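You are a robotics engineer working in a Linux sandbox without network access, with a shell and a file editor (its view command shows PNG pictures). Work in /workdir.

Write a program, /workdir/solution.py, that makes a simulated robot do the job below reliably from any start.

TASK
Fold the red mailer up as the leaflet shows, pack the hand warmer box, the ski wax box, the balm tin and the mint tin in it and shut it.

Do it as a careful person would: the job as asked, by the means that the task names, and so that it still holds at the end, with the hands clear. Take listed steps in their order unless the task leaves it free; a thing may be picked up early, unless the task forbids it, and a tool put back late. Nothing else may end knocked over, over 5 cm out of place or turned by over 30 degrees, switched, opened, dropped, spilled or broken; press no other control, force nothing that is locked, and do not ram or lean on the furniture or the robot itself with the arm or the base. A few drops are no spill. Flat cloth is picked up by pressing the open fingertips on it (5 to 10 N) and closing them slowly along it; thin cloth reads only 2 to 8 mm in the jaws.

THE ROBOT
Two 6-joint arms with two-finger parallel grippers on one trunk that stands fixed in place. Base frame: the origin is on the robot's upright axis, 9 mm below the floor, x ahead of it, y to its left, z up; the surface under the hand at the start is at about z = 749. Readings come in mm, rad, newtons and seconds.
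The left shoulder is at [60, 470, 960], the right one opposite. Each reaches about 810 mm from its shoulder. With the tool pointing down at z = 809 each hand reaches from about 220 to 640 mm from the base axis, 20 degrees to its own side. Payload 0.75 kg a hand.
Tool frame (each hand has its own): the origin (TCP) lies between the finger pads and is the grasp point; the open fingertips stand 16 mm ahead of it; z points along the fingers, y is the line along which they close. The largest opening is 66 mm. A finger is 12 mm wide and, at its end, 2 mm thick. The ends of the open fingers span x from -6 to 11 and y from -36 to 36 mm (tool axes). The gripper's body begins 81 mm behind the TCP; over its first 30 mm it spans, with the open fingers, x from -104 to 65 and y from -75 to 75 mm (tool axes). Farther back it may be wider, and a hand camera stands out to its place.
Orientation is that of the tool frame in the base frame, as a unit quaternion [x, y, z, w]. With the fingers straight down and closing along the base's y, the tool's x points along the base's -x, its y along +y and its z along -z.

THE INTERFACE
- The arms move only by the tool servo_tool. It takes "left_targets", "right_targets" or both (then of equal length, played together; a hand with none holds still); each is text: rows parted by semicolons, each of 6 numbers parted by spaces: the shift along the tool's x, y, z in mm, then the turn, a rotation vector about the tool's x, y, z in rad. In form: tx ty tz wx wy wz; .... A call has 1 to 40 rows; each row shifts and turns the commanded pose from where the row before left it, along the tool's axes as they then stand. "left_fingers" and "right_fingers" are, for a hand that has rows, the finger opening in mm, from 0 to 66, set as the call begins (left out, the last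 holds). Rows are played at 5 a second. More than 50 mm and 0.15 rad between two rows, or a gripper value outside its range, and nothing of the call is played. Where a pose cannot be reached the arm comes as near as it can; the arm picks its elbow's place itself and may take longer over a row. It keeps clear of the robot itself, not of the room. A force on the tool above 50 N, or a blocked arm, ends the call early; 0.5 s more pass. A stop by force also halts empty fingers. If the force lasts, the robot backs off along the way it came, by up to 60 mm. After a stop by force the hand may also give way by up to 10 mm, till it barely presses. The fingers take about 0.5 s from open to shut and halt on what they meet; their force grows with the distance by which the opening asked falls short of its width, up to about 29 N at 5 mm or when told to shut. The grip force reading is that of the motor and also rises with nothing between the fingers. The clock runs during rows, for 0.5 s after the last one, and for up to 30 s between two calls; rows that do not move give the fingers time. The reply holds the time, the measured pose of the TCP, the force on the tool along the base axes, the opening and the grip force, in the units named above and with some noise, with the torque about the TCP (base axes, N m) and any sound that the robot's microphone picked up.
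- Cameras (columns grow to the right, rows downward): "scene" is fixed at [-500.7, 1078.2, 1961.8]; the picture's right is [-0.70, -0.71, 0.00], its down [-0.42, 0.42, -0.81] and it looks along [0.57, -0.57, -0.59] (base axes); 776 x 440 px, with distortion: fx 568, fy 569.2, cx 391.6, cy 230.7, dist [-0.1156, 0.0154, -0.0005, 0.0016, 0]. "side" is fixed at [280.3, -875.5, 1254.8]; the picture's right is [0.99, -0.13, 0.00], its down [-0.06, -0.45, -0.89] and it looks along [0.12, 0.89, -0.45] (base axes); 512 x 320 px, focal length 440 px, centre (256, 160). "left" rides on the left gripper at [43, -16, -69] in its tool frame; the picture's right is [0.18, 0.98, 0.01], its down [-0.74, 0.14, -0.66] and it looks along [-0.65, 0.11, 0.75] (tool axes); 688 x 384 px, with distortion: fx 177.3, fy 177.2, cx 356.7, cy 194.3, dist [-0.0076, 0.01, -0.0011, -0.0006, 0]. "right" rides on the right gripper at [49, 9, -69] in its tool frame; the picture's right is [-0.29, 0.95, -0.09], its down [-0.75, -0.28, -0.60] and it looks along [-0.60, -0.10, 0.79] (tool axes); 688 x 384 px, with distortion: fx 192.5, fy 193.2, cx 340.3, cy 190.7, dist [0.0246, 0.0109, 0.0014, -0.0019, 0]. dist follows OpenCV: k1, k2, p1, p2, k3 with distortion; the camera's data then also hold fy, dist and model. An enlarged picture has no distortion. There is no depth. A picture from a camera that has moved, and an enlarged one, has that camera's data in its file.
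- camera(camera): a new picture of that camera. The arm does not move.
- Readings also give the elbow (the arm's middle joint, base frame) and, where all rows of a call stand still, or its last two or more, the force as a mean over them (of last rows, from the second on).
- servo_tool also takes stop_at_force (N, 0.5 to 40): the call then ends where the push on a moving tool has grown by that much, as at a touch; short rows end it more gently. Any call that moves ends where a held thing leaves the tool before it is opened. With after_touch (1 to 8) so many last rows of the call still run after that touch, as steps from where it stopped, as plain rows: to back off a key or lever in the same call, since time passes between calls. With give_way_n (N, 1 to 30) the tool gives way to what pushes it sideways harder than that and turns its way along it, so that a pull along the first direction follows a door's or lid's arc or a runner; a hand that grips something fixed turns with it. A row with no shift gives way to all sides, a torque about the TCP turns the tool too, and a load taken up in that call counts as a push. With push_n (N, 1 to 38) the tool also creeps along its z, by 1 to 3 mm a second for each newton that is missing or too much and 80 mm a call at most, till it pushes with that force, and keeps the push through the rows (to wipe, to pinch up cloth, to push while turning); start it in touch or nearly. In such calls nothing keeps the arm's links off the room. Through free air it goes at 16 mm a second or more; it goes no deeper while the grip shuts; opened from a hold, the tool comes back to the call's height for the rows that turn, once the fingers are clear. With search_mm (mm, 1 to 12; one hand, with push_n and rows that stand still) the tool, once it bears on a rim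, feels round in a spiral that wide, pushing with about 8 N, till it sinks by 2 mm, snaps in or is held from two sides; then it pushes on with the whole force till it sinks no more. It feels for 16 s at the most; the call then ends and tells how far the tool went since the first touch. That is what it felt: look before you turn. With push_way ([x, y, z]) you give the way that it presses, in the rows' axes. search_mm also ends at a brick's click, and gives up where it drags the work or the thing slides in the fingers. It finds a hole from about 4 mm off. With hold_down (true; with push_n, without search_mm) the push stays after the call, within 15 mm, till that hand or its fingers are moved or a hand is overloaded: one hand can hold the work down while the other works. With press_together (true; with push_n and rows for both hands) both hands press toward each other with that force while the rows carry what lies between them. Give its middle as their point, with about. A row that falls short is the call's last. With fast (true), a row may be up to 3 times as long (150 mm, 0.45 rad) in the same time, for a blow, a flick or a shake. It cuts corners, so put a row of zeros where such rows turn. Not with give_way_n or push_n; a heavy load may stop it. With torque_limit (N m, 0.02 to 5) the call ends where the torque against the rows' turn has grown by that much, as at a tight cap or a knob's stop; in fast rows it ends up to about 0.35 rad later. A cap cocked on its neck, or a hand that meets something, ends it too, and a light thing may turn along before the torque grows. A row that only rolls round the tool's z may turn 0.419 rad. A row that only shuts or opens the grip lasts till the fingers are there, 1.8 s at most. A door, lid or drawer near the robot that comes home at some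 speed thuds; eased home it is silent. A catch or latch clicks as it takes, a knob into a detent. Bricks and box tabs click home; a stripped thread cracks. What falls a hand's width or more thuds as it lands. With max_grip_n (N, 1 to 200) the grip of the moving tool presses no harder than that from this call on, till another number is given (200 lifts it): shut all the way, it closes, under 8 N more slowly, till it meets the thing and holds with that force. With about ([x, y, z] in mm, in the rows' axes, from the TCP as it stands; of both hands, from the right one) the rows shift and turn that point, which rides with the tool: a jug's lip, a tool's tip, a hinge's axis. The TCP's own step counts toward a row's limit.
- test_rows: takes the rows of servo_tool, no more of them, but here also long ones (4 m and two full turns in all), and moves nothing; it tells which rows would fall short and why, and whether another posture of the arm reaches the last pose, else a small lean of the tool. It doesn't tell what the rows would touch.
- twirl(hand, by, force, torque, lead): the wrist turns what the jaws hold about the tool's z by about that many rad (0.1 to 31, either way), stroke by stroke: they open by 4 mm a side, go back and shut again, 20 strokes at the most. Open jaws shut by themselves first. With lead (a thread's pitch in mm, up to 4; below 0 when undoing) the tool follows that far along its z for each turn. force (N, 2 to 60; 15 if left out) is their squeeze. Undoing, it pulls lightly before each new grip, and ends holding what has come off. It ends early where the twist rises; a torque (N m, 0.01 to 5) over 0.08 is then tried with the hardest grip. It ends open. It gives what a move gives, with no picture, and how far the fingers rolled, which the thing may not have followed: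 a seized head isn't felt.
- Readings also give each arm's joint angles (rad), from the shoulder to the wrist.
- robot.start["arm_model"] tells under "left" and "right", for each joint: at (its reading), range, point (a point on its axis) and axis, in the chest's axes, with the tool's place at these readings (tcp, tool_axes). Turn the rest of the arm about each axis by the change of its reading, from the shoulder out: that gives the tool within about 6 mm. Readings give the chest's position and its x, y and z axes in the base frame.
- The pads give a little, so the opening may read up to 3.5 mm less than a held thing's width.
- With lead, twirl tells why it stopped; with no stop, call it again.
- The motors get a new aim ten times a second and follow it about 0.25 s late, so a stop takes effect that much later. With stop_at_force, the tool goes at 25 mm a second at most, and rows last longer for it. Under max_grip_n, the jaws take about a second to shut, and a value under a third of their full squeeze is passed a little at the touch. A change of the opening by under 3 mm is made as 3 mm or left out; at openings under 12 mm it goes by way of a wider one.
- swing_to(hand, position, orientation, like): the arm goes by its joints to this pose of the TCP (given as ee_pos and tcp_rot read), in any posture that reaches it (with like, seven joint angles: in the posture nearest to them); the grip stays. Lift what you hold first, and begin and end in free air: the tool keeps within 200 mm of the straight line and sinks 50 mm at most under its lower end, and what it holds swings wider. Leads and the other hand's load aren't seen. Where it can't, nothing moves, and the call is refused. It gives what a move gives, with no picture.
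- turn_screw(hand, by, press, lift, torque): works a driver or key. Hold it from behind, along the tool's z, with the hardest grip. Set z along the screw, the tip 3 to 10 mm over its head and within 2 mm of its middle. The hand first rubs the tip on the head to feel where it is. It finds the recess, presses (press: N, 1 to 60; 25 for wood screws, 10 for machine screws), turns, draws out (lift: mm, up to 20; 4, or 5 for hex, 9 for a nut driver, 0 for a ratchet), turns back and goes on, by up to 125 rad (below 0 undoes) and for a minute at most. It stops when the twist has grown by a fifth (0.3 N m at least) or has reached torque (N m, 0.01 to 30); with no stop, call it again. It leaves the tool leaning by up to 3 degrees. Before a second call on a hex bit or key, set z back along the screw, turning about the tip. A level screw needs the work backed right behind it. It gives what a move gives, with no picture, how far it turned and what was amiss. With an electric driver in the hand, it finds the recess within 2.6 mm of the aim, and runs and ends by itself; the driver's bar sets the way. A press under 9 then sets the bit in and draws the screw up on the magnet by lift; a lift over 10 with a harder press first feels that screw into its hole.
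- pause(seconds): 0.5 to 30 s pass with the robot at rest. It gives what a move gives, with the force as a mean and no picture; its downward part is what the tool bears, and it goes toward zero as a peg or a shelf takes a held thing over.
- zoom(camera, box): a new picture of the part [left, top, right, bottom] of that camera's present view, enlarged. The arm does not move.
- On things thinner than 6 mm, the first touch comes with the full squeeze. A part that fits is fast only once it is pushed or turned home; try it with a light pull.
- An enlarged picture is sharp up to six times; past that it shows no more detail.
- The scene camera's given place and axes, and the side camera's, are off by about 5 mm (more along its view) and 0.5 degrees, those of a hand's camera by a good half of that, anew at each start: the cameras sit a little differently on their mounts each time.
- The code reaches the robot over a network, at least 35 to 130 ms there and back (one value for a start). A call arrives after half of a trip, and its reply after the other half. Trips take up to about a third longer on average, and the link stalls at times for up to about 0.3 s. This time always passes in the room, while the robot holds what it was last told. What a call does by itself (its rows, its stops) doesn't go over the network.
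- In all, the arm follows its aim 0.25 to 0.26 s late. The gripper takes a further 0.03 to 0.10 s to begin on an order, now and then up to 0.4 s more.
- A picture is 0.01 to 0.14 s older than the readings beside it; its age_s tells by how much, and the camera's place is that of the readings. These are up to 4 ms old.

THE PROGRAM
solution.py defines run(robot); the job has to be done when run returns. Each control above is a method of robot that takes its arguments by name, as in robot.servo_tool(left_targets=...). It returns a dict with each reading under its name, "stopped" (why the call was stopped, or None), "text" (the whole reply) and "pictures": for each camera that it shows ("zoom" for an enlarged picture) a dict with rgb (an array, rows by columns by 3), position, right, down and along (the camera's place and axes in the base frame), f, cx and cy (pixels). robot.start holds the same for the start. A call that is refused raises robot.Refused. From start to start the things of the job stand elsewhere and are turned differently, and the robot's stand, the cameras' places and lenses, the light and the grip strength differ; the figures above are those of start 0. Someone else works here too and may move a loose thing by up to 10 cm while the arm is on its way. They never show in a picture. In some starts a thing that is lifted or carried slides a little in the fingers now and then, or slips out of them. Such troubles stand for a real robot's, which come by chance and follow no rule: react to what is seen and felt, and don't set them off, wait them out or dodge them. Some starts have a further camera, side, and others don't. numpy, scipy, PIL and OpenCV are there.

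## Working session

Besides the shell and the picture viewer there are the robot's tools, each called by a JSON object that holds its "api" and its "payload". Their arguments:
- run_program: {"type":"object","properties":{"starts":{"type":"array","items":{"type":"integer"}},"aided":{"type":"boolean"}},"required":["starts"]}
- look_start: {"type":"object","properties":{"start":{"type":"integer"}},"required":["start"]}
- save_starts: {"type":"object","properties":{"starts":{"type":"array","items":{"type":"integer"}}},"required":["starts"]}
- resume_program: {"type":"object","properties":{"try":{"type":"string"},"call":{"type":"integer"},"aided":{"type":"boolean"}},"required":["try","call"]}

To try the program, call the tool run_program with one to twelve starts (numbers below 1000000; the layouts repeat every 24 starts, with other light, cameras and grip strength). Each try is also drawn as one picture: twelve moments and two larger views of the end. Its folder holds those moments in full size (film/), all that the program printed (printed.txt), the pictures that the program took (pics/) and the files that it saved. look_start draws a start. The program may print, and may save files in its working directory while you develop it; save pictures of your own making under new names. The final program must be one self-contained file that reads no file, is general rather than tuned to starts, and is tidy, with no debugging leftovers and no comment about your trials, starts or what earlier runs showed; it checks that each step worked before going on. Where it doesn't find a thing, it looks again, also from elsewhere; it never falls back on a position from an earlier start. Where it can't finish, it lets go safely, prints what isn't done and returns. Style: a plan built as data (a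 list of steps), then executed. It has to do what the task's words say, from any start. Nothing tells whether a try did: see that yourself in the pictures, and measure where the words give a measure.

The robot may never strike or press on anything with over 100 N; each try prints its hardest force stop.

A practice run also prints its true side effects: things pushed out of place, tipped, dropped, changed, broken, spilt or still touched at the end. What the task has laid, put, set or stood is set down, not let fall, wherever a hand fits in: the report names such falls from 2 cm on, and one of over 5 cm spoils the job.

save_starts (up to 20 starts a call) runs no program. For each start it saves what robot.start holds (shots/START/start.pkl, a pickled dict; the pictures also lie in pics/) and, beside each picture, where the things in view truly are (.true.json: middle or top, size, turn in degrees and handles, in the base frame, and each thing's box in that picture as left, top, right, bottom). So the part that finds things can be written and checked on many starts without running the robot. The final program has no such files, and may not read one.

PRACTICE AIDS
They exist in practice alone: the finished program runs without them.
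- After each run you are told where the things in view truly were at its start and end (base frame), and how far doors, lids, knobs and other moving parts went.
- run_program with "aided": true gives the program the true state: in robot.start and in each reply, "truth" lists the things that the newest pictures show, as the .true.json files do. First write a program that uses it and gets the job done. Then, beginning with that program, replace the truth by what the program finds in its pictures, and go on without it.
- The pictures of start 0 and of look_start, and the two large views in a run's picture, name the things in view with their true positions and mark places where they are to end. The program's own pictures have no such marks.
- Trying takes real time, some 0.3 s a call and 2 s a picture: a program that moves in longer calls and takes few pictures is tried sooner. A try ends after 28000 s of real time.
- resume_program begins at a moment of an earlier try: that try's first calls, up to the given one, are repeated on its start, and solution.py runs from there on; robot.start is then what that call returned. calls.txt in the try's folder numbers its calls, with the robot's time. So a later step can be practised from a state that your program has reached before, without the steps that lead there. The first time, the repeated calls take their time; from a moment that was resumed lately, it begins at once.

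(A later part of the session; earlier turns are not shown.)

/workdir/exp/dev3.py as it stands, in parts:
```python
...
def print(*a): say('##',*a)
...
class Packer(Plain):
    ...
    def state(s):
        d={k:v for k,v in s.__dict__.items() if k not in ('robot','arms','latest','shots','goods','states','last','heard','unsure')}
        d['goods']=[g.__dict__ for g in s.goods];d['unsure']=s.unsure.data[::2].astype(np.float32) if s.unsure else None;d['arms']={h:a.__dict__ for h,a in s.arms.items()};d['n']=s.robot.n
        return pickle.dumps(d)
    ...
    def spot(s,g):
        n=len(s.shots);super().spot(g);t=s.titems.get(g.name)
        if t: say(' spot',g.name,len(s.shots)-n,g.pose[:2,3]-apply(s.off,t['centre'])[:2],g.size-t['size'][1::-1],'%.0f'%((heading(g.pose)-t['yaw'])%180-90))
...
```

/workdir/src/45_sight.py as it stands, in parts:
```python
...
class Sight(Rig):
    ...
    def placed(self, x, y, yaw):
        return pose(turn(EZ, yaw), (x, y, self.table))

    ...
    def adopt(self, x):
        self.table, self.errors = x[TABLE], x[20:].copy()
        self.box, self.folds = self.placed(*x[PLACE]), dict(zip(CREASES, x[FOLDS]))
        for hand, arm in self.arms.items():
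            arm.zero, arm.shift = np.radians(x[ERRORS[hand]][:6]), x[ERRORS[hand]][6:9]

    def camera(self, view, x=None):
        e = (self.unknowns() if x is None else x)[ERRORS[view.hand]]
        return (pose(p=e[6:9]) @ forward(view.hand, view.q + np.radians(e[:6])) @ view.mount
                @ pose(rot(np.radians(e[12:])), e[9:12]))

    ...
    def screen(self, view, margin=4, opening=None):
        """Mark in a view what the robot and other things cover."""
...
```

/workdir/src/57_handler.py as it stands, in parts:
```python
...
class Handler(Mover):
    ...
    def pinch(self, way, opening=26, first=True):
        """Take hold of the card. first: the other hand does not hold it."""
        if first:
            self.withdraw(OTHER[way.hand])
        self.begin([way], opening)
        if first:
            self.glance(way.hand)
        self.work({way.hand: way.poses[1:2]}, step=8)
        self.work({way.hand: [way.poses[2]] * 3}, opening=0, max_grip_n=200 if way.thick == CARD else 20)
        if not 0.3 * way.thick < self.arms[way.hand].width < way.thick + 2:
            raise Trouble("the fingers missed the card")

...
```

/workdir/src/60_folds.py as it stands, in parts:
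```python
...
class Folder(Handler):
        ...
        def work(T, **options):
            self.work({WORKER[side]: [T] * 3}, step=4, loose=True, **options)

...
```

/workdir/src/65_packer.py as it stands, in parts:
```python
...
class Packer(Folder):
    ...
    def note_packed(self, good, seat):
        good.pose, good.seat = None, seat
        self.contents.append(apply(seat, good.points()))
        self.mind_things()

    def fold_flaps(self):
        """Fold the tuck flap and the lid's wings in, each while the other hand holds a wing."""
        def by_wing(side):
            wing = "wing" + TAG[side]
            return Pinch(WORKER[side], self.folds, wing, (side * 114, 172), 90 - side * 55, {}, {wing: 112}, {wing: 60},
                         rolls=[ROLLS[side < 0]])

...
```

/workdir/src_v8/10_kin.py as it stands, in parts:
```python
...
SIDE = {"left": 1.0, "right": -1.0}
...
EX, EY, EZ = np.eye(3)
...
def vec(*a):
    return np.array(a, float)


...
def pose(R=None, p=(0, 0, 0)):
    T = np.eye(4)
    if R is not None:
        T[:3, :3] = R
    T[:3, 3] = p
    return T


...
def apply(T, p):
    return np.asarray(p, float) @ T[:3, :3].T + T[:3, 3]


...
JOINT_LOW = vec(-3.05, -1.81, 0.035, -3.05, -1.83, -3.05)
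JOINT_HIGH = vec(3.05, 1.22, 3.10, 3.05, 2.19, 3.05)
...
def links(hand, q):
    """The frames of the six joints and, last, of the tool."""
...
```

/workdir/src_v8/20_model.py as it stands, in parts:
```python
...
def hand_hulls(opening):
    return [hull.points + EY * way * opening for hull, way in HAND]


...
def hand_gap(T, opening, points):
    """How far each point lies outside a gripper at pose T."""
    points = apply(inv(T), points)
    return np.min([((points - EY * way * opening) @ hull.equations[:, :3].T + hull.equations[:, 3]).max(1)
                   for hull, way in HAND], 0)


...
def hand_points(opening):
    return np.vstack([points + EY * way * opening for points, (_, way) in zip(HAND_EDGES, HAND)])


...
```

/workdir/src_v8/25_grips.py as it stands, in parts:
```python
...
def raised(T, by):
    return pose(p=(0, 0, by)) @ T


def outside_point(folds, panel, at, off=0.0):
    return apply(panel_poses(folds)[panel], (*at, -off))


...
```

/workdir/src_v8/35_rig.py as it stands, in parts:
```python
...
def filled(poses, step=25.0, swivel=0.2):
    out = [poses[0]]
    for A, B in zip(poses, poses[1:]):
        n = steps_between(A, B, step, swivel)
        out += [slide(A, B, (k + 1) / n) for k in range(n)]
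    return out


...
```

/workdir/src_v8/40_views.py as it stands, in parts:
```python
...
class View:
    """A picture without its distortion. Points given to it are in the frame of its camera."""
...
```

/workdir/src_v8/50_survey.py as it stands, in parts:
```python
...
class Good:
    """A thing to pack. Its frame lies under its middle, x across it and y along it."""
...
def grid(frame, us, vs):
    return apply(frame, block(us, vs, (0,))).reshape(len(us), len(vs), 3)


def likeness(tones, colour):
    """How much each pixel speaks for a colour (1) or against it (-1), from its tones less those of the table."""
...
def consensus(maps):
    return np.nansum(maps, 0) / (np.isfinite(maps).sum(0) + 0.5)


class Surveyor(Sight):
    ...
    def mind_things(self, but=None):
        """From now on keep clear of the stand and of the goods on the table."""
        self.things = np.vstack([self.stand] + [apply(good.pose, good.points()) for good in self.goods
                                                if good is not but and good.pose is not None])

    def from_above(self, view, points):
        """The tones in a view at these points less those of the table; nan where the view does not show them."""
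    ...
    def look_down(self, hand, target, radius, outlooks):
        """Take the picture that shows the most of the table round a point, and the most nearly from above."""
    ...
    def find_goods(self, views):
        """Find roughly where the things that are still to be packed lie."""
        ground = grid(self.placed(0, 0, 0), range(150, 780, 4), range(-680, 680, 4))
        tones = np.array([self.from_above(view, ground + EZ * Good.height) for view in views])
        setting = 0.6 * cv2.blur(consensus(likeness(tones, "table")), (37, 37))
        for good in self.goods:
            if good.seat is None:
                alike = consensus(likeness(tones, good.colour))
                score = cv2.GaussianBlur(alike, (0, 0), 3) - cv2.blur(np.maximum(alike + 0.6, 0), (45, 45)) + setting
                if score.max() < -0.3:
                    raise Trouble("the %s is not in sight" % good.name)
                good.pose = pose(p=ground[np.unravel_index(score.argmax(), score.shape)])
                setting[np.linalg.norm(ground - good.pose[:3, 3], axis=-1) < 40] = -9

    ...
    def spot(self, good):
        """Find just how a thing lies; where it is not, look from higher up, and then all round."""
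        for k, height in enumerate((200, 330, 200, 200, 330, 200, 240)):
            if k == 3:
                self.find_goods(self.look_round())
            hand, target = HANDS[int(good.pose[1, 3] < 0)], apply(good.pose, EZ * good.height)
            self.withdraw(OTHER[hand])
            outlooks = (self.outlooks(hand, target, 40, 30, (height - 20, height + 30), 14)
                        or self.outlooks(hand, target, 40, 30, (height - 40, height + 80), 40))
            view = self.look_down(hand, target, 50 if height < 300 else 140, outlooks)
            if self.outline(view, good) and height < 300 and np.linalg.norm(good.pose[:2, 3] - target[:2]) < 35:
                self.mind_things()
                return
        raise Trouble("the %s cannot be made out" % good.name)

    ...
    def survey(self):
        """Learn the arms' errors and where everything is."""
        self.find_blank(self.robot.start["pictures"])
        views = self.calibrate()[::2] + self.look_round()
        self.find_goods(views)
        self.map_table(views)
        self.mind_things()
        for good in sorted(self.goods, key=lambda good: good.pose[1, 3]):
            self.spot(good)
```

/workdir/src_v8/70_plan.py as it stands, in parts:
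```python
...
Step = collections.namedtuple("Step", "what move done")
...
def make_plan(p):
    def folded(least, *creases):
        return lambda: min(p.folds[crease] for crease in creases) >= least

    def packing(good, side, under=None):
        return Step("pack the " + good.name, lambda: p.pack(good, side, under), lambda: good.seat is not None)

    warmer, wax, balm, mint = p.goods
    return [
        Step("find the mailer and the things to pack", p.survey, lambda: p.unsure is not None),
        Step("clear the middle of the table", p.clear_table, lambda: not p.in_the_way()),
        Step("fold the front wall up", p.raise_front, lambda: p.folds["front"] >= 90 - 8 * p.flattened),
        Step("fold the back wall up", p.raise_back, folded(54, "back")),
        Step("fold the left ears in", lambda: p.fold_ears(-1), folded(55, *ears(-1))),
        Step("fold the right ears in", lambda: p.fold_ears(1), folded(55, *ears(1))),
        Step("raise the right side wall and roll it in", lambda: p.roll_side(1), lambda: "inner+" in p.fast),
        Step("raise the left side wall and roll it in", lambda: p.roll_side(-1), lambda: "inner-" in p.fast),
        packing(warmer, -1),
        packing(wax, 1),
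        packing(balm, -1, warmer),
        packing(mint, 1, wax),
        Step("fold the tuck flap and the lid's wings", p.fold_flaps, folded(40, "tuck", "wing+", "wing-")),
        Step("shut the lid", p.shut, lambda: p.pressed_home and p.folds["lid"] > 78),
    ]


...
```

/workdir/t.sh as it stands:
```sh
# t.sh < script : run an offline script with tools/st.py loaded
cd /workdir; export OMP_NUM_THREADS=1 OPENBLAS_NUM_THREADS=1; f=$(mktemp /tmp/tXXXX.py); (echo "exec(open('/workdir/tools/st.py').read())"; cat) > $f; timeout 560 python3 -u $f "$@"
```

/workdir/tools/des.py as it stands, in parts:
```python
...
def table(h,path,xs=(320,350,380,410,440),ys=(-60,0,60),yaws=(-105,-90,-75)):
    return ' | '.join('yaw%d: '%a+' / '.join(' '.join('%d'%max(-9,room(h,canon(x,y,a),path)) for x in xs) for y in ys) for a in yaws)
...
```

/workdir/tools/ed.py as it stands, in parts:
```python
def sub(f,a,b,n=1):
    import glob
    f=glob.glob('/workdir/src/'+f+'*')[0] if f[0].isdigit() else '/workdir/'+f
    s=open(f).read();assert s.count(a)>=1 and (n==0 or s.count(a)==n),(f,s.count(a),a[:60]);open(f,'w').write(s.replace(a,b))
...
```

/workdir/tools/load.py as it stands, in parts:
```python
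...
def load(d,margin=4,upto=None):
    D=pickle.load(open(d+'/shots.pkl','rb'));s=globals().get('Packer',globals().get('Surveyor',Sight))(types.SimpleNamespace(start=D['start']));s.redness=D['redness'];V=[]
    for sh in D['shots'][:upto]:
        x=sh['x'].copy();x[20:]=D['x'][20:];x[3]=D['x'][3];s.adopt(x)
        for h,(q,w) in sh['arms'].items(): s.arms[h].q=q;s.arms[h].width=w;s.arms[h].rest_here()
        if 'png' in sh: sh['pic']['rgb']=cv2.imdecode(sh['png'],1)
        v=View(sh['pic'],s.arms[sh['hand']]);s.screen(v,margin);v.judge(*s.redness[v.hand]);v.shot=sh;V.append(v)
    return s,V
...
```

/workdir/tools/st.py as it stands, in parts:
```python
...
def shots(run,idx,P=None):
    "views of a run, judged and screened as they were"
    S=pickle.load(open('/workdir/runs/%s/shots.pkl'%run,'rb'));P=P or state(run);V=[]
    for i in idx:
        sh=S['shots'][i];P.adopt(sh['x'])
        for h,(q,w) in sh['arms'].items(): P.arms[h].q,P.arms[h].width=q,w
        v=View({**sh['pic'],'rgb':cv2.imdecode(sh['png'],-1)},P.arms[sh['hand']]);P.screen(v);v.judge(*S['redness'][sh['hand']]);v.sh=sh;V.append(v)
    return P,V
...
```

```bash
cd /workdir && cat > solution.py <<'E'
def run(robot):
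    s=robot.start
    for k in ('right_ee_pos','right_tcp_rot','right_gripper_width','right_force','right_joint angles'): print(k,s.get(k))
    r=robot.camera(camera='right')
    for t in r['truth']:
        if t['name']=='red mailer' or 'now' in t: print(t['name'],t.get('now'),t.get('centre'),t.get('yaw'))
E
```

```text
(no output)
```

{"api": "resume_program", "payload": {"try": "094_start109", "call": 281, "aided": true}}

```text
start 109: the program ran to its end; ended at 454 s after 1 calls; force stops 1, the hardest at 61 N; side effects: none; picture: runs/096_start109/film.png
truly, at the start (base frame, mm): red mailer middle [399.0, 8.0, 745.0], turned 43.0 degrees; hand warmer box middle [297.0, -314.0, 752.0], turned 112.0 degrees; red mailer inside top [396.0, 11.0, 747.0], turned 43.0 degrees; ski wax box middle [517.0, -161.0, 753.0], turned 125.0 degrees; balm tin middle [326.0, 296.0, 753.0], turned -17.0 degrees; mint tin middle [264.0, 383.0, 753.0], turned -67.0 degrees; red mailer lid middle [290.0, 125.0, 745.0], turned to -0.0 degrees (shut 90.0, open 0.0); red mailer right lid wing middle [365.0, 195.0, 745.0], turned to 0.0 degrees (shut 90.0, open 0.0); red mailer left front ear middle [371.0, -126.0, 745.0], turned to -0.0 degrees (shut 90.0, open 0.0); red mailer tuck flap middle [238.0, 179.0, 745.0], turned to -0.0 degrees (shut 90.0, open 0.0); red mailer left outer wall middle [310.0, -75.0, 745.0], turned to -0.0 degrees (shut 90.0, open 0.0); red mailer left wall top middle [286.0, -98.0, 745.0], turned to -0.0 degrees (shut 90.0, open 0.0); red mailer back wall middle [344.0, 67.0, 745.0], turned to -0.0 degrees (shut 90.0, open 0.0); red mailer left inner wall middle [263.0, -119.0, 745.0], turned to -0.0 degrees (shut 90.0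, open 0.0); red mailer right back ear middle [427.0, 143.0, 745.0], turned to 0.0 degrees (shut 90.0, open 0.0); red mailer left back ear middle [263.0, -11.0, 745.0], turned to 0.0 degrees (shut 90.0, open 0.0)
truly, at the end (base frame, mm): red mailer middle [400.0, 75.0, 745.0], turned -178.0 degrees; hand warmer box middle [297.0, -314.0, 752.0], turned 112.0 degrees; red mailer inside top [400.0, 71.0, 747.0], turned -178.0 degrees; ski wax box middle [420.0, -413.0, 753.0], turned 180.0 degrees; balm tin middle [324.0, 409.0, 753.0], turned 118.0 degrees; mint tin middle [426.0, 411.0, 753.0], turned -180.0 degrees; red mailer tuck flap middle [407.0, -158.0, 752.0], turned to 15.9 degrees (shut 90.0, open 0.0); red mailer lid middle [405.0, -84.0, 746.0], turned to -0.8 degrees (shut 90.0, open 0.0); red mailer right lid wing middle [302.0, -87.0, 746.0], turned to 0.1 degrees (shut 90.0, open 0.0); red mailer left lid wing middle [508.0, -81.0, 746.0], turned to 1.1 degrees (shut 90.0, open 0.0); red mailer back wall middle [403.0, -5.0, 746.0], turned to 0.1 degrees (shut 90.0, open 0.0); red mailer right back ear middle [290.0, -7.0, 746.0], turned to 0.3 degrees (shut 90.0, open 0.0); red mailer left back ear middle [515.0, -1.0, 746.0], turned to 1.1 degrees (shut 90.0, open 0.0); red mailer right outer wall middle [278.0, 72.0, 745.0], turned to 0.1 degrees (shut 90.0, open 0.0); red mailer left outer wall middle [523.0, 79.0, 745.0], turned to 0.1 degrees (shut 90.0, open 0.0); red mailer right wall top middle [245.0, 71.0, 746.0], turned to 0.1 degrees (shut 90.0, open 0.0)
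truly, parts that move: red mailer lid turns from 90 (shut) to 0 (open) degrees: -0 at the start, -1.9 to 0.2 on the way, -0.8 at the end; red mailer right lid wing turns from 90 (shut) to 0 (open) degrees: 0 at the start, 0 to 0.1 on the way, 0.1 at the end; red mailer left front ear turns from 90 (shut) to 0 (open) degrees: -0 at the start, -0 to 0.8 on the way, 0.6 at the end; red mailer tuck flap turns from 90 (shut) to 0 (open) degrees: -0 at the start, -0 to 50.2 on the way, 15.9 at the end; red mailer left outer wall turns from 90 (shut) to 0 (open) degrees: -0 at the start, -0 to 0.8 on the way, 0.1 at the end; red mailer left wall top turns from 90 (shut) to 0 (open) degrees: -0 at the start, -0 to 0.2 on the way, 0.2 at the end; red mailer back wall turns from 90 (shut) to 0 (open) degrees: -0 at the start, -0.1 to 0.5 on the way, 0.1 at the end; red mailer left inner wall turns from 90 (shut) to 0 (open) degrees: -0 at the start, -0 to 0.1 on the way, 0.1 at the end
right_ee_pos [394.8, -178.7, 769.1]
right_tcp_rot [0.111, 0.893, 0.354, 0.255]
right_gripper_width 26.4
right_force [0.1, 1.4, 1.0]
right_joint angles [0.656, 0.56, 0.0, 2.318, -0.222, -0.642, 1.143]
red mailer None [400.0, 75.0, 745.0] -178.0
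red mailer tuck flap 15.9 [407.0, -158.0, 752.0] None
red mailer lid -0.8 [405.0, -84.0, 746.0] None
red mailer right lid wing 0.1 [302.0, -87.0, 746.0] None
red mailer left lid wing 1.1 [508.0, -81.0, 746.0] None
red mailer back wall 0.1 [403.0, -5.0, 746.0] None
red mailer right back ear 0.3 [290.0, -7.0, 746.0] None
red mailer left back ear 1.1 [515.0, -1.0, 746.0] None
red mailer right outer wall 0.1 [278.0, 72.0, 745.0] None
red mailer left outer wall 0.1 [523.0, 79.0, 745.0] None
red mailer right wall top 0.1 [245.0, 71.0, 746.0] None
```

```bash
cd /workdir; head -12 runs/095_start109/log.txt | cut -c1-200; ./t.sh <<'E'
S=pickle.load(open('runs/095_start109/shots.pkl','rb'))
for i,sh in enumerate(S['shots'][:50]): print(i,sh['hand'][0],sh['why'][-4:-1],end='; ')
P,V=shots('095_start109',list(range(0,22,2))+list(range(22,30)))
for g in P.goods: g.seat=None
P.contents=[]
ground = grid(P.placed(0, 0, 0), range(150, 780, 4), range(-680, 680, 4))
tones = np.array([P.from_above(view, ground + EZ * Good.height) for view in V])
P.find_goods(V);print([g.pose[:2,3] for g in P.goods])
m=np.nanmedian(tones,0)
im=np.clip(np.exp(np.nan_to_num(m,nan=-3))*110,0,255).astype(np.uint8)
al=consensus(likeness(tones,'green'));setting = 0.6 * cv2.blur(consensus(likeness(tones, "table")), (37, 37))
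score = cv2.GaussianBlur(al, (0, 0), 3) - cv2.blur(np.maximum(al + 0.6, 0), (45, 45)) + setting
g=lambda a:np.dstack([np.clip(a*127+128,0,255).astype(np.uint8)]*3)
print(score.max(),score[(297-150)//4-3:(297-150)//4+4,(680-314)//4-3:(680-314)//4+4].max())
cv2.imwrite('/tmp/m.png',cv2.resize(np.vstack([x[::-1,::-1] for x in (im,g(al),g(score))]),None,fx=2.2,fy=2.2)[...,::-1])
E
```

```text
# cal [-4.9  2.2  0.5]
 spot ski wax box 1 [ 0.2 -0.8] [0.5 1. ] 0
 spot balm tin 1 [ 2.  -1.1] [-0.9 -0.9] -29
 spot hand warmer box 12 [ 0.3 -0. ] [ 0.  -0.5] 0
 spot mint tin 1 [ 2. -2.] [-0.5 -0.5] 0
 spot hand warmer box 1 [0.1 0.5] [ 0.5 -0.5] 0
 mis v46 hand warmer box [0. 0.] [-0.2 -0.4  8.4] 0
   carry c159 r 0,0,0 w66.0  
   carry c160 r -1,0,-1 w50.0  
  moved hand warmer box [423.0, -412.0, 787.0] 0.0 0 in box [-268.9 -323.5   43.4]
   carry c161 r 0,0,-1 w50.0  
  moved hand warmer box [422.0, -413.0, 762.0] -1.0 0 in box [-270.3 -323.6   18.4]
0 l ['calibrate', 'calibrate', 'visit']; 1 l ['calibrate', 'calibrate', 'visit']; 2 l ['calibrate', 'calibrate', 'visit']; 3 l ['calibrate', 'calibrate', 'visit']; 4 l ['calibrate', 'calibrate', 'visit']; 5 l ['calibrate', 'calibrate', 'visit']; 6 l ['calibrate', 'calibrate', 'visit']; 7 l ['calibrate', 'calibrate', 'visit']; 8 l ['calibrate', 'calibrate', 'visit']; 9 l ['calibrate', 'calibrate', 'visit']; 10 l ['calibrate', 'calibrate', 'visit']; 11 r ['calibrate', 'calibrate', 'visit']; 12 r ['calibrate', 'calibrate', 'visit']; 13 r ['calibrate', 'calibrate', 'visit']; 14 r ['calibrate', 'calibrate', 'visit']; 15 r ['calibrate', 'calibrate', 'visit']; 16 r ['calibrate', 'calibrate', 'visit']; 17 r ['calibrate', 'calibrate', 'visit']; 18 r ['calibrate', 'calibrate', 'visit']; 19 r ['calibrate', 'calibrate', 'visit']; 20 r ['calibrate',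 'calibrate', 'visit']; 21 r ['calibrate', 'calibrate', 'visit']; 22 l ['look_round', 'look_down', 'visit']; 23 l ['look_round', 'look_down', 'visit']; 24 l ['look_round', 'look_down', 'visit']; 25 l ['look_round', 'look_down', 'visit']; 26 r ['look_round', 'look_down', 'visit']; 27 r ['look_round', 'look_down', 'visit']; 28 r ['look_round', 'look_down', 'visit']; 29 r ['look_round', 'look_down', 'visit']; 30 r ['spot', 'look_down', 'visit']; 31 l ['spot', 'look_down', 'visit']; 32 l ['spot', 'look_down', 'visit']; 33 l ['spot', 'look_down', 'visit']; 34 l ['spot', 'look_down', 'visit']; 35 l ['look_round', 'look_down', 'visit']; 36 l ['look_round', 'look_down', 'visit']; 37 l ['look_round', 'look_down', 'visit']; 38 l ['look_round', 'look_down', 'visit']; 39 r ['look_round', 'look_down', 'visit']; 40 r ['look_round', 'look_down', 'visit']; 41 r ['look_round', 'look_down', 'visit']; 42 r ['look_round', 'look_down', 'visit']; 43 r ['spot', 'look_down', 'visit']; 44 l ['spot', 'look_down', 'visit']; 45 r ['spot', 'look_down', 'visit']; 46 r ['carry', 'misplacement', 'misplacement']; 47 l ['spot', 'look_down', 'visit']; 48 l ['carry', 'misplacement', 'misplacement']; 49 r ['spot', 'look_down', 'visit']; [array([150., 328.]), array([ 514., -164.]), array([322., 296.]), array([262., 380.])]
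0.05931077866276341 -0.017415683432739276/tmp/tC0UK.py:10: RuntimeWarning: All-NaN slice encountered
  m=np.nanmedian(tones,0)
```

View /tmp/m.png

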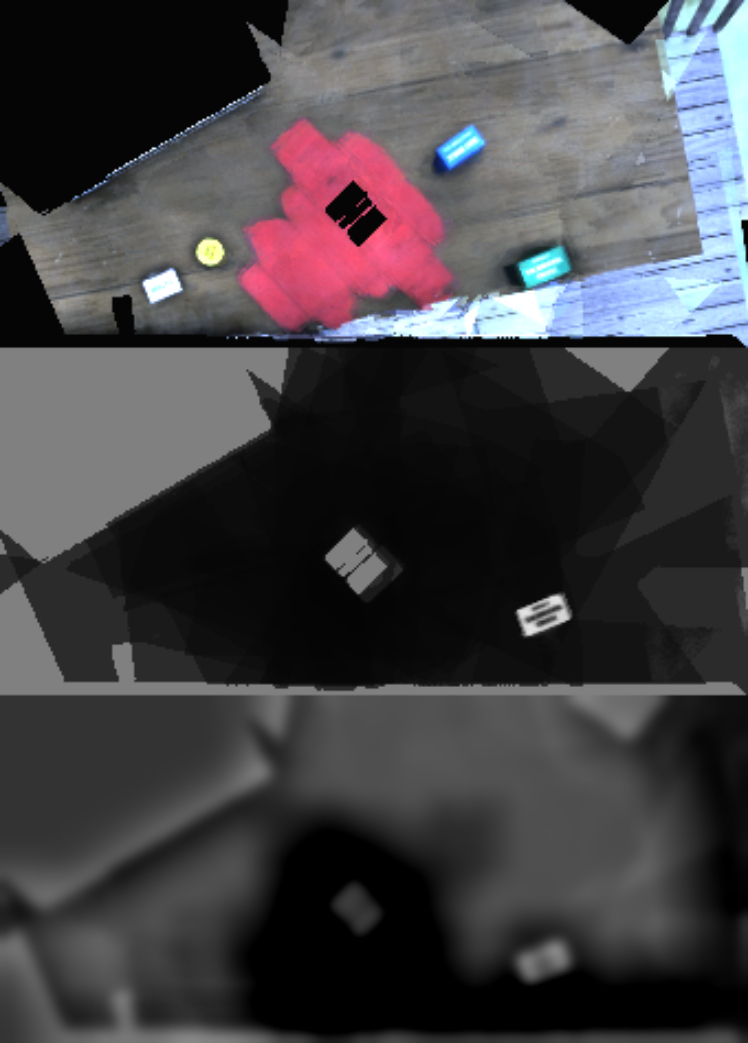

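```bash
cd /workdir && mkdir -p /tmp/fg && cat > /tmp/fg.py <<'E'
import os
runs=sorted(glob.glob('runs/0[789]*/shots.pkl'))[::-1]
seen=set();k=0
for f in runs:
    r=f.split('/')[1];st=r.split('start')[1]
    if st in seen: continue
    try: S=pickle.load(open(f,'rb'))
    except Exception: continue
    sh=S['shots']
    if len(sh)<31 or 'calibrate' not in sh[0]['why'] or 'look_round' not in sh[29]['why'] or len(sh[29]['items'])<4: continue
    seen.add(st);k+=1
    if k%2!=int(sys.argv[1]): continue
    try: P=state(r)
    except Exception as e: continue
    P.contents=[];P.screens=[];V=[]
    for i in list(range(0,22,2))+list(range(22,30)):
        s=sh[i];P.adopt(sh[29]['x'])
        for h,(q,w) in s['arms'].items(): P.arms[h].q,P.arms[h].width=q,w
        v=View({**s['pic'],'rgb':cv2.imdecode(s['png'],-1)},P.arms[s['hand']]);P.screen(v,12 if i<22 else 4);V.append(v)
    ground = grid(P.placed(0, 0, 0), range(150, 780, 4), range(-680, 680, 4))
    tones = np.array([P.from_above(view, ground + EZ * Good.height) for view in V])
    pickle.dump((tones.astype(np.float16),[apply(sh[29]['off'],sh[29]['items'][g.name]['centre'])[:2] for g in P.goods]),open('/tmp/fg/%s.pkl'%r,'wb'))
E
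(./t.sh 0 < /tmp/fg.py & ./t.sh 1 < /tmp/fg.py; wait) 2>&1 | tail -5; ls /tmp/fg | wc -l
```

```text
61
```

```bash
cd /workdir && ./t.sh <<'E'
ground = grid(np.eye(4), range(150, 780, 4), range(-680, 680, 4))[...,:2]
def old(L,T):
    a=consensus(L);return cv2.GaussianBlur(a,(0,0),3)-cv2.blur(np.maximum(a+.6,0),(45,45))+.6*cv2.blur(consensus(T),(37,37))
def v1(L,T):
    a=consensus(L+1)-1;return cv2.GaussianBlur(a,(0,0),3)-cv2.blur(np.maximum(a+.6,0),(45,45))+.6*cv2.blur(consensus(T),(37,37))
def v2(L,T):
    a=cv2.morphologyEx(consensus(L+1)-1,cv2.MORPH_CLOSE,np.ones((4,4)));return cv2.GaussianBlur(a,(0,0),3)-cv2.blur(np.maximum(a+.6,0),(45,45))+.6*cv2.blur(consensus(T),(37,37))
def v3(L,T):
    a=cv2.morphologyEx(consensus(L+1)-1,cv2.MORPH_CLOSE,np.ones((5,5)));return cv2.GaussianBlur(a,(0,0),3)-cv2.blur(np.maximum(consensus(L)+.6,0),(45,45))+.6*cv2.blur(consensus(T),(37,37))
def v4(L,T):
    a=cv2.morphologyEx(consensus(L+1)-1,cv2.MORPH_CLOSE,np.ones((5,5)));return cv2.GaussianBlur(a,(0,0),3)-1.5*cv2.blur(np.maximum(consensus(L)+.6,0),(45,45))+.6*cv2.blur(consensus(T),(37,37))
F=[old,v1,v2,v3,v4];R=[];N=[]
for f in sorted(glob.glob('/tmp/fg/*')):
    tones,tr=pickle.load(open(f,'rb'));tones=tones.astype(np.float32);T=likeness(tones,'table');row=[]
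    for k,c in enumerate(('green','blue','yellow','white')):
        L=likeness(tones,c);d=np.linalg.norm(ground-tr[k],axis=-1);far=d>55
        for j in range(k): far&=np.linalg.norm(ground-tr[j],axis=-1)>40
        row.append([(s[d<35].max(),s[d<35].max()-s[far].max()) for s in [g(L,T) for g in F]])
    R.append(row);N.append(f.split('start')[1][:-4])
R=np.array(R);np.set_printoptions(precision=2)
for j,g in enumerate(F):
    print(g.__name__)
    for k in range(4):
        o=np.argsort(R[:,k,j,1])[:4];print('  ',k,'min score %.2f'%R[:,k,j,0].min(),'margins',R[o,k,j,1],[N[i] for i in o],'median %.2f'%np.median(R[:,k,j,1]))
E
```

```text
old
   0 min score 0.05 margins [-0.01  0.18  0.18  0.2 ] ['109', '29', '49', '6'] median 0.59
   1 min score 0.63 margins [0.4  0.47 0.51 0.52] ['27', '49', '44', '51'] median 0.76
   2 min score 0.07 margins [-0.03  0.1   0.14  0.17] ['9', '49', '57', '27'] median 0.65
   3 min score 0.07 margins [0.08 0.13 0.15 0.22] ['27', '10', '7', '6'] median 0.56
v1
   0 min score -0.02 margins [0.31 0.36 0.41 0.42] ['30', '22', '15', '109'] median 0.88
   1 min score 0.50 margins [0.41 0.48 0.58 0.6 ] ['27', '49', '7', '29'] median 1.03
   2 min score 0.02 margins [0.34 0.37 0.43 0.46] ['9', '27', '20', '43'] median 0.98
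   3 min score 0.01 margins [0.18 0.19 0.24 0.29] ['10', '53', '6', '36'] median 0.58
v2
   0 min score 0.20 margins [0.35 0.42 0.52 0.58] ['22', '15', '30', '29'] median 0.93
   1 min score 0.53 margins [0.42 0.47 0.57 0.59] ['27', '49', '7', '29'] median 1.04
   2 min score 0.09 margins [0.39 0.41 0.43 0.5 ] ['9', '27', '20', '43'] median 1.03
   3 min score 0.30 margins [0.4  0.45 0.45 0.46] ['42', '53', '6', '36'] median 0.69
v3
   0 min score 0.22 margins [0.35 0.37 0.4  0.63] ['22', '30', '15', '56'] median 0.96
   1 min score 0.49 margins [0.4  0.46 0.57 0.59] ['27', '49', '7', '29'] median 1.04
   2 min score 0.08 margins [0.45 0.46 0.49 0.58] ['27', '9', '43', '3'] median 1.05
   3 min score 0.42 margins [0.38 0.39 0.45 0.46] ['42', '21', '53', '6'] median 0.72
v4
   0 min score 0.16 margins [0.25 0.32 0.37 0.55] ['22', '15', '30', '13'] median 0.90
   1 min score 0.41 margins [0.33 0.41 0.48 0.53] ['27', '49', '7', '29'] median 0.97
   2 min score 0.07 margins [0.42 0.46 0.47 0.57] ['27', '9', '43', '3'] median 1.03
   3 min score 0.38 margins [0.41 0.46 0.54 0.58] ['42', '21', '53', '6'] median 0.81
```

```bash
cd /workdir && python3 - <<'E'
import sys;sys.path.insert(0,'tools')
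from ed import *
sub('50','''                alike = consensus(likeness(tones, good.colour))
''','''                alike = consensus(likeness(tones, good.colour) + 1) - 1            # what is unseen counts against it
                alike = cv2.morphologyEx(alike, cv2.MORPH_CLOSE, np.ones((4, 4)))  # fills the lettering in
''')
sub('50','''            view = self.look_down(hand, target, 50 if height < 300 else 140, outlooks)
''','''            try:
                view = self.look_down(hand, target, 50 if height < 300 else 140, outlooks)
            except NoWay:
                continue
''')
sub('50','''        """Learn the arms' errors and where everything is."""''','''        """Learn the arms' errors, where the mailer lies and what else is on the table."""''')
sub('50','''        self.mind_things()
        for good in sorted(self.goods, key=lambda good: good.pose[1, 3]):
            self.spot(good)''','''        self.mind_things()

    def unspotted(self):
        return [good for good in self.goods if good.tones is None]

    def spot_goods(self):
        for good in sorted(self.unspotted(), key=lambda good: good.pose[1, 3]):
            self.spot(good)''')
sub('70','''        Step("find the mailer and the things to pack", p.survey, lambda: p.unsure is not None),
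''','''        Step("find the mailer and map the table", p.survey, lambda: p.unsure is not None),
        Step("find the things to pack", p.spot_goods, lambda: not p.unspotted()),
''')
sub('57','''        self.work({way.hand: way.poses[1:2]}, step=8)
        self.work({way.hand: [way.poses[2]] * 3}''','''        gap = self.random.uniform(3.5, 5)
        self.work({way.hand: [off_table(T, opening, gap) for T in filled(way.poses[:2], 8)[1:]]})
        self.work({way.hand: [way.poses[2]] * 3}''')
sub('25','''def outside_point(''','''def off_table(T, opening, gap):
    """A pose raised as far as it takes to leave a gap under the fingers, which would dig into the table."""
    return raised(T, max(0, gap - apply(T, np.vstack(hand_hulls(opening)[:2]))[:, 2].min()))


def outside_point(''')
E
cat runs/094_start106/printed.txt; tail -n 190 runs/094_start106/calls.txt | awk '{printf "%s:%s:%s ", $1, $2, substr($4,1,3)} END{print ""}'; cat src/30_arms.py | sed -n 1,110p | grep -n -A8 off_platform | head -40
```

```text
While trying to fold the tuck flap and the lid's wings: a move was cut short: stopped in row 27 (left hand): the arm was blocked (hand on the robot's body).
The mailer is folded, packed and shut.
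767:1352.5:cam 768:1354.7:ser 769:1356.7:ser 770:1361.9:ser 771:1363.0:pau 772:1363.1:cam 773:1369.1:ser 774:1370.3:ser 775:1371.5:ser 776:1373.0:ser 777:1374.2:swi 778:1377.8:swi 779:1378.8:swi 780:1380.0:ser 781:1381.1:pau 782:1381.2:cam 783:1383.6:swi 784:1384.7:pau 785:1384.8:cam 786:1392.1:swi 787:1394.0:swi 788:1396.0:swi 789:1397.3:swi 790:1398.5:ser 791:1399.6:pau 792:1399.7:cam 793:1401.5:ser 794:1403.5:ser 795:1409.8:ser 796:1411.0:ser 797:1412.8:ser 798:1415.3:swi 799:1417.7:swi 800:1419.0:ser 801:1420.0:pau 802:1420.2:cam 803:1422.5:swi 804:1423.6:pau 805:1423.7:cam 806:1425.9:swi 807:1428.1:swi 808:1430.0:swi 809:1431.2:swi 810:1432.4:ser 811:1433.5:pau 812:1433.6:cam 813:1435.4:ser 814:1437.0:ser 815:1440.1:swi 816:1441.6:swi 817:1442.8:ser 818:1444.6:ser 819:1446.2:ser 820:1452.4:ser 821:1453.2:swi 822:1454.4:ser 823:1455.3:swi 824:1456.1:swi 825:1457.7:ser 826:1458.5:swi 827:1459.8:ser 828:1460.6:swi 829:1462.8:ser 830:1464.2:swi 831:1466.4:swi 832:1468.6:swi 833:1470.0:swi 834:1470.9:swi 835:1474.5:swi 836:1475.7:ser 837:1476.8:pau 838:1476.9:cam 839:1479.0:swi 840:1480.0:pau 841:1480.2:cam 842:1482.6:swi 843:1484.8:swi 844:1486.0:ser 845:1487.1:pau 846:1487.2:cam 847:1489.0:ser 848:1490.7:ser 849:1492.8:swi 850:1494.8:swi 851:1496.0:ser 852:1497.8:ser 853:1499.4:ser 854:1505.4:ser 855:1508.7:ser 856:1514.7:ser 857:1517.9:ser 858:1519.1:ser 859:1520.5:ser 860:1521.8:ser 861:1523.2:ser 862:1525.3:swi 863:1527.3:swi 864:1528.9:swi 865:1530.6:swi 866:1532.3:swi 867:1533.5:ser 868:1534.7:pau 869:1534.8:cam 870:1537.1:swi 871:1538.2:pau 872:1538.3:cam 873:1542.5:swi 874:1544.0:swi 875:1545.2:ser 876:1546.3:pau 877:1546.4:cam 878:1548.3:ser 879:1550.1:ser 880:1557.5:ser 881:1558.8:ser 882:1560.6:ser 883:1562.0:swi 884:1563.3:swi 885:1564.5:ser 886:1565.6:pau 887:1565.7:cam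 888:1568.1:swi 889:1569.2:pau 890:1569.3:cam 891:1572.3:swi 892:1574.2:swi 893:1575.2:ser 894:1576.3:pau 895:1576.4:cam 896:1578.3:ser 897:1579.9:ser 898:1581.3:ser 899:1584.4:swi 900:1590.9:ser 901:1592.1:ser 902:1594.8:swi 903:1596.8:swi 904:1598.2:ser 905:1600.2:ser 906:1601.4:ser 907:1602.8:ser 908:1604.2:ser 909:1606.4:swi 910:1608.6:swi 911:1610.0:ser 912:1611.1:pau 913:1611.2:cam 914:1613.1:swi 915:1614.2:pau 916:1614.3:cam 917:1617.1:swi 918:1618.2:pau 919:1618.3:cam 920:1623.3:swi 921:1626.1:swi 922:1627.5:ser 923:1630.1:ser 924:1631.1:ser 925:1632.1:ser 926:1633.1:ser 927:1634.4:ser 928:1635.6:ser 929:1636.8:ser 930:1638.0:ser 931:1639.0:ser 932:1640.7:ser 933:1641.5:swi 934:1642.4:swi 935:1643.4:ser 936:1645.1:ser 937:1646.3:ser 938:1648.1:ser 939:1649.5:ser 940:1650.5:ser 941:1651.7:ser 942:1652.7:ser 943:1653.9:ser 944:1656.2:ser 945:1664.8:pau 946:1666.2:ser 947:1668.3:swi 948:1670.3:swi 949:1673.7:swi 950:1674.7:ser 951:1675.8:pau 952:1675.9:cam 953:1678.3:swi 954:1679.4:pau 955:1679.5:cam 956:1682.5:swi 
88:    def off_platform(self, q):
89-        corners = apply(forward(self.hand, q), HAND_CORNERS)
90-        return np.maximum(corners[:, 0] - 180, corners[:, 2] - 850).min()
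91-
92-    def follow(self, poses, q, least=-math.inf):
93-        """The readings along poses from posture q on, and the least room (degrees) left to the arm's limits."""
94-        path, room = [], 90.0
95-        for T in poses:
96-            q, spare = self.readings_for(T, q)
--
99:                       math.degrees(abs(q[4])) * 1.2 - 6, 2 * self.off_platform(q))
100-            if room < least:
101-                break
102-        return path, room
103-
104-    def postures(self, poses, least=-math.inf):
105-        """For each wrist posture at the first pose: the room left along the poses, and the joint angles."""
106-        q = self.readings_for(poses[0], self.aim)[0] + self.zero
107-        starts = [wrap(a - self.zero) for a in (q, flipped(q))]
```

```bash
cd /workdir && cat > solution.py <<'E'
def run(robot):
    s=robot.start
    for h in ('left','right'):
        for k in ('_ee_pos','_tcp_rot','_gripper_width','_force','_joint angles'): print(h+k,s.get(h+k))
    print([l for l in s['text'].split('\n') if not l.startswith(('left_','right_'))])
E
```

```text
(no output)
```

{"api": "resume_program", "payload": {"try": "094_start106", "call": 820}}

```text
start 106: the program ran to its end; ended at 1452 s after 0 calls; force stops 0; side effects: post box flap is still touched; post box right dust is still touched; picture: runs/097_start106/film.png
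truly, at the start (base frame, mm): red mailer middle [364.0, -8.0, 745.0], turned -80.0 degrees; hand warmer box middle [419.0, 312.0, 752.0], turned -8.0 degrees; red mailer inside top [368.0, -7.0, 746.0], turned -80.0 degrees; ski wax box middle [263.0, -281.0, 752.0], turned -171.0 degrees; balm tin middle [536.0, -197.0, 752.0], turned 129.0 degrees; mint tin middle [465.0, 210.0, 752.0], turned 79.0 degrees; red mailer right front ear middle [306.0, -133.0, 745.0], turned to -0.0 degrees (shut 90.0, open 0.0); red mailer right outer wall middle [386.0, -128.0, 745.0], turned to -0.0 degrees (shut 90.0, open 0.0); red mailer right wall top middle [392.0, -160.0, 745.0], turned to -0.0 degrees (shut 90.0, open 0.0); red mailer right inner wall middle [397.0, -191.0, 745.0], turned to -0.0 degrees (shut 90.0, open 0.0); red mailer front wall middle [285.0, -22.0, 745.0], turned to 0.0 degrees (shut 90.0, open 0.0); red mailer right back ear middle [462.0, -104.0, 745.0], turned to 0.0 degrees (shut 90.0, open 0.0); red mailer back wall middle [443.0, 7.0, 745.0], turned to -0.0 degrees (shut 90.0, open 0.0); red mailer left front ear middle [265.0, 88.0, 745.0], turned to -0.0 degrees (shut 90.0, open 0.0); red mailer left outer wall middle [341.0, 113.0, 745.0], turned to -0.0 degrees (shut 90.0, open 0.0); red mailer left wall top middle [336.0, 145.0, 745.0], turned to -0.0 degrees (shut 90.0, open 0.0)
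truly, at the end (base frame, mm): red mailer middle [303.0, 21.0, 745.0], turned -85.0 degrees; hand warmer box middle [306.0, 48.0, 756.0], turned 5.0 degrees; red mailer inside top [307.0, 21.0, 747.0], turned -85.0 degrees; ski wax box middle [317.0, -12.0, 755.0], turned -176.0 degrees; balm tin middle [308.0, 49.0, 773.0], turned -81.0 degrees; mint tin middle [313.0, -12.0, 774.0], turned 5.0 degrees; red mailer right lid wing middle [364.0, -78.0, 853.0], turned to 1.7 degrees (shut 90.0, open 0.0); red mailer left lid wing middle [345.0, 128.0, 854.0], turned to 0.9 degrees (shut 90.0, open 0.0); red mailer tuck flap middle [330.0, 23.0, 898.0], turned to 100.9 degrees (shut 90.0, open 0.0); red mailer lid middle [355.0, 25.0, 853.0], turned to 0.6 degrees (shut 90.0, open 0.0); red mailer left wall top middle [295.0, 110.0, 803.0], turned to 92.7 degrees (shut 90.0, open 0.0); red mailer right wall top middle [311.0, -69.0, 803.0], turned to 90.4 degrees (shut 90.0, open 0.0); red mailer right back ear middle [341.0, -66.0, 773.0], turned to 89.4 degrees (shut 90.0, open 0.0); red mailer right outer wall middle [312.0, -72.0, 774.0], turned to 89.5 degrees (shut 90.0, open 0.0); red mailer right inner wall middle [311.0, -65.0, 775.0], turned to 88.8 degrees (shut 90.0, open 0.0); red mailer left inner wall middle [295.0, 107.0, 775.0], turned to 86.5 degrees (shut 90.0, open 0.0)
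truly, parts that move: red mailer right front ear turns from 90 (shut) to 0 (open) degrees: -0 at the start, -24.1 to 149.8 on the way, 89.4 at the end; red mailer right outer wall turns from 90 (shut) to 0 (open) degrees: -0 at the start, -1.4 to 90.6 on the way, 89.5 at the end; red mailer right wall top turns from 90 (shut) to 0 (open) degrees: -0 at the start, -0 to 104.2 on the way, 90.4 at the end; red mailer right inner wall turns from 90 (shut) to 0 (open) degrees: -0 at the start, -0 to 109.2 on the way, 88.8 at the end; red mailer front wall turns from 90 (shut) to 0 (open) degrees: 0 at the start, 0 to 146.2 on the way, 89.4 at the end; red mailer right back ear turns from 90 (shut) to 0 (open) degrees: 0 at the start, -1.6 to 133.6 on the way, 89.4 at the end; red mailer back wall turns from 90 (shut) to 0 (open) degrees: -0 at the start, -0 to 136.1 on the way, 89.3 at the end; red mailer left front ear turns from 90 (shut) to 0 (open) degrees: -0 at the start, -22.7 to 146.3 on the way, 89.4 at the end
left_ee_pos [351.2, 111.6, 883.3]
left_tcp_rot [0.659, 0.106, 0.291, 0.686]
left_gripper_width 2.7
left_force [1.5, -0.6, 1.3]
left_joint angles [0.798, 0.665, 0.0, 2.363, -0.211, -1.569, -1.789]
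right_ee_pos [368.1, -96.1, 872.4]
right_tcp_rot [0.68, -0.574, -0.32, -0.324]
right_gripper_width 2.0
right_force [-2.2, 0.0, -0.7]
right_joint angles [0.585, 0.429, 0.0, 1.958, -1.73, -0.799, 0.894]
['time_s: 1452.0', "left joints allow a turn about the tool's z of: [1.222, -4.887]", 'chest position: [-0.1, 0.1, 959.9]', 'chest axes: [[1.0, 0.0, 0.0], [0.0, 1.0, 0.0], [0.0, 0.0, 1.0]]', 'stops so far: 1', "stopped in row 27 (left hand): the arm was blocked (hand on the robot's body); the commanded pose is now the measured one"]
```

```bash
cd /workdir && sed -n 55,131p src/10_kin.py; sed -n 86,108p src/30_arms.py; ./t.sh <<'E'
T=pose(Rotation.from_quat([0.659, 0.106, 0.291, 0.686]).as_matrix(),(351.2,111.6,883.3))
for h in hand_hulls(3): c=apply(T,h);print(c.min(0),c.max(0))
print(T[:3,:3].T.round(2).tolist())
s=-SIDE['left'];q=np.delete(vec(0.798, 0.665, 0.0, 2.363, -0.211, -1.569, -1.789),2)*vec(s,1,1,s,1,s)
for F in links('left',q): print(F[:3,3])
print(np.degrees(q),np.degrees(JOINT_LOW),np.degrees(JOINT_HIGH))
U=pose(Rotation.from_quat([0.68, -0.574, -0.32, -0.324]).as_matrix(),(368.1, -96.1, 872.4))
print(hand_gap(T,3,apply(U,hand_points(2))).min())
E
```

```text
        T[:3, :3] = R
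    T[:3, 3] = p
    return T


def inv(T):
    return pose(T[:3, :3].T, -T[:3, :3].T @ T[:3, 3])


def apply(T, p):
    return np.asarray(p, float) @ T[:3, :3].T + T[:3, 3]


def blend(A, B, s):
    return pose(A[:3, :3] @ rot(s * rotvec(A[:3, :3].T @ B[:3, :3])), A[:3, 3] + s * (B[:3, 3] - A[:3, 3]))


def heading(T):
    return math.degrees(math.atan2(T[1, 0], T[0, 0]))


def wrap(a):
    return (a + math.pi) % (2 * math.pi) - math.pi


# ---------------------------------------------------------------- arm kinematics
# Joint angles here are those of the right arm; the left arm reads three of them with the other sign.

UPPER_ARM, FOREARM, WRIST_TO_TCP = (59.55, 300.0), 300.0, 199.8
JOINT_LOW = vec(-3.05, -1.81, 0.035, -3.05, -1.83, -3.05)
JOINT_HIGH = vec(3.05, 1.22, 3.10, 3.05, 2.19, 3.05)


def shoulder(hand):
    return vec(60, 470 * SIDE[hand], 960)


def read_joints(hand, reply):
    q = np.array(reply[hand + "_joint angles"], float)[[0, 1, 3, 4, 5, 6]]
    s = -SIDE[hand]
    return q * vec(s, 1, 1, s, 1, s)


def links(hand, q):
    """The frames of the six joints and, last, of the tool."""
    offsets = ((0, 0, 0), (0, 0, 0), (UPPER_ARM[0], 0, UPPER_ARM[1]), (0, 0, 200), (0, 0, FOREARM - 200), (0, 0, 0))
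    T, out = pose(p=shoulder(hand)), []
    for axis, angle, offset in zip((EZ, EY, EY, EZ, EY, EZ), q, offsets):
        T = T @ pose(rot(axis * angle), offset)
        out.append(T)
    return out + [T @ pose(p=(0, 0, WRIST_TO_TCP))]


def forward(hand, q):
    return links(hand, q)[-1]


def flipped(q):
    """The other posture of the wrist for the same pose."""
    return q * vec(1, 1, 1, 1, -1, 1) + vec(0, 0, 0, math.pi, 0, math.pi)


def joints_for(hand, T, near=None):
    """Joint angles for a tool pose (elbow up; wrist bent down, or as near) and the reach to spare in mm."""
    w = T[:3, 3] - WRIST_TO_TCP * T[:3, 2] - shoulder(hand)
    a, b, d = math.hypot(*UPPER_ARM), FOREARM, np.linalg.norm(w)
    spare, d = a + b - d, min(max(d, 30.0), a + b - 1e-3)
    slope = math.atan2(math.hypot(w[0], w[1]), w[2])
    upper = slope - math.acos((a * a + d * d - b * b) / (2 * a * d))
    fore = slope + math.acos((b * b + d * d - a * a) / (2 * b * d))
    q0, q1 = math.atan2(w[1], w[0]), upper - math.atan2(*UPPER_ARM)
    M = (rot(EZ * q0) @ rot(EY * fore)).T @ T[:3, :3]
    q = vec(q0, q1, fore - q1, math.atan2(M[1, 2], M[0, 2]), math.acos(np.clip(M[2, 2], -1, 1)),
            math.atan2(M[2, 1], -M[2, 0]))
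    if near is not None:
        q = min((near + wrap(a - near) for a in (q, flipped(q))), key=lambda a: np.abs(a - near).sum())
    return q, spare
        return ";".join(rows)

    def off_platform(self, q):
        corners = apply(forward(self.hand, q), HAND_CORNERS)
        return np.maximum(corners[:, 0] - 180, corners[:, 2] - 850).min()

    def follow(self, poses, q, least=-math.inf):
        """The readings along poses from posture q on, and the least room (degrees) left to the arm's limits."""
        path, room = [], 90.0
        for T in poses:
            q, spare = self.readings_for(T, q)
            path.append(q)
            room = min(room, (spare - 3) / 1.5, np.degrees(np.minimum(q - JOINT_LOW, JOINT_HIGH - q)).min(),
                       math.degrees(abs(q[4])) * 1.2 - 6, 2 * self.off_platform(q))
            if room < least:
                break
        return path, room

    def postures(self, poses, least=-math.inf):
        """For each wrist posture at the first pose: the room left along the poses, and the joint angles."""
        q = self.readings_for(poses[0], self.aim)[0] + self.zero
        starts = [wrap(a - self.zero) for a in (q, flipped(q))]
        return [(self.follow(poses, q, least)[1], q) for q in starts]
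[287.6  96.8 878.7] [365.6 185.6 912.3]
[297.4  96.9 842.1] [366.8 187.  885.5]
[258.4 162.1 794. ] [346.1 213.2 951.9]
[223.1 166.6 834.1] [324.7 270.  899.2]
[200.2 241.6 822.5] [290.7 318.3 900.2]
[306.2 191.6 851.2] [386.1 237.4 927. ]
[187.  138.9 820.1] [262.8 208.7 883.3]
[[0.81, 0.54, 0.24], [-0.26, -0.04, 0.97], [0.53, -0.84, 0.11]]
[ 60. 470. 960.]
[ 60. 470. 960.]
[ 222.   303.9 1159.3]
[237.8 287.7 960.6]
[245.7 279.6 861.3]
[245.7 279.6 861.3]
[351.3 111.3 883.1]
[-45.7  38.1 135.4  12.1 -89.9 102.5] [-174.8 -103.7    2.  -174.8 -104.9 -174.8] [174.8  69.9 177.6 174.8 125.5 174.8]
152.3900016417119
```

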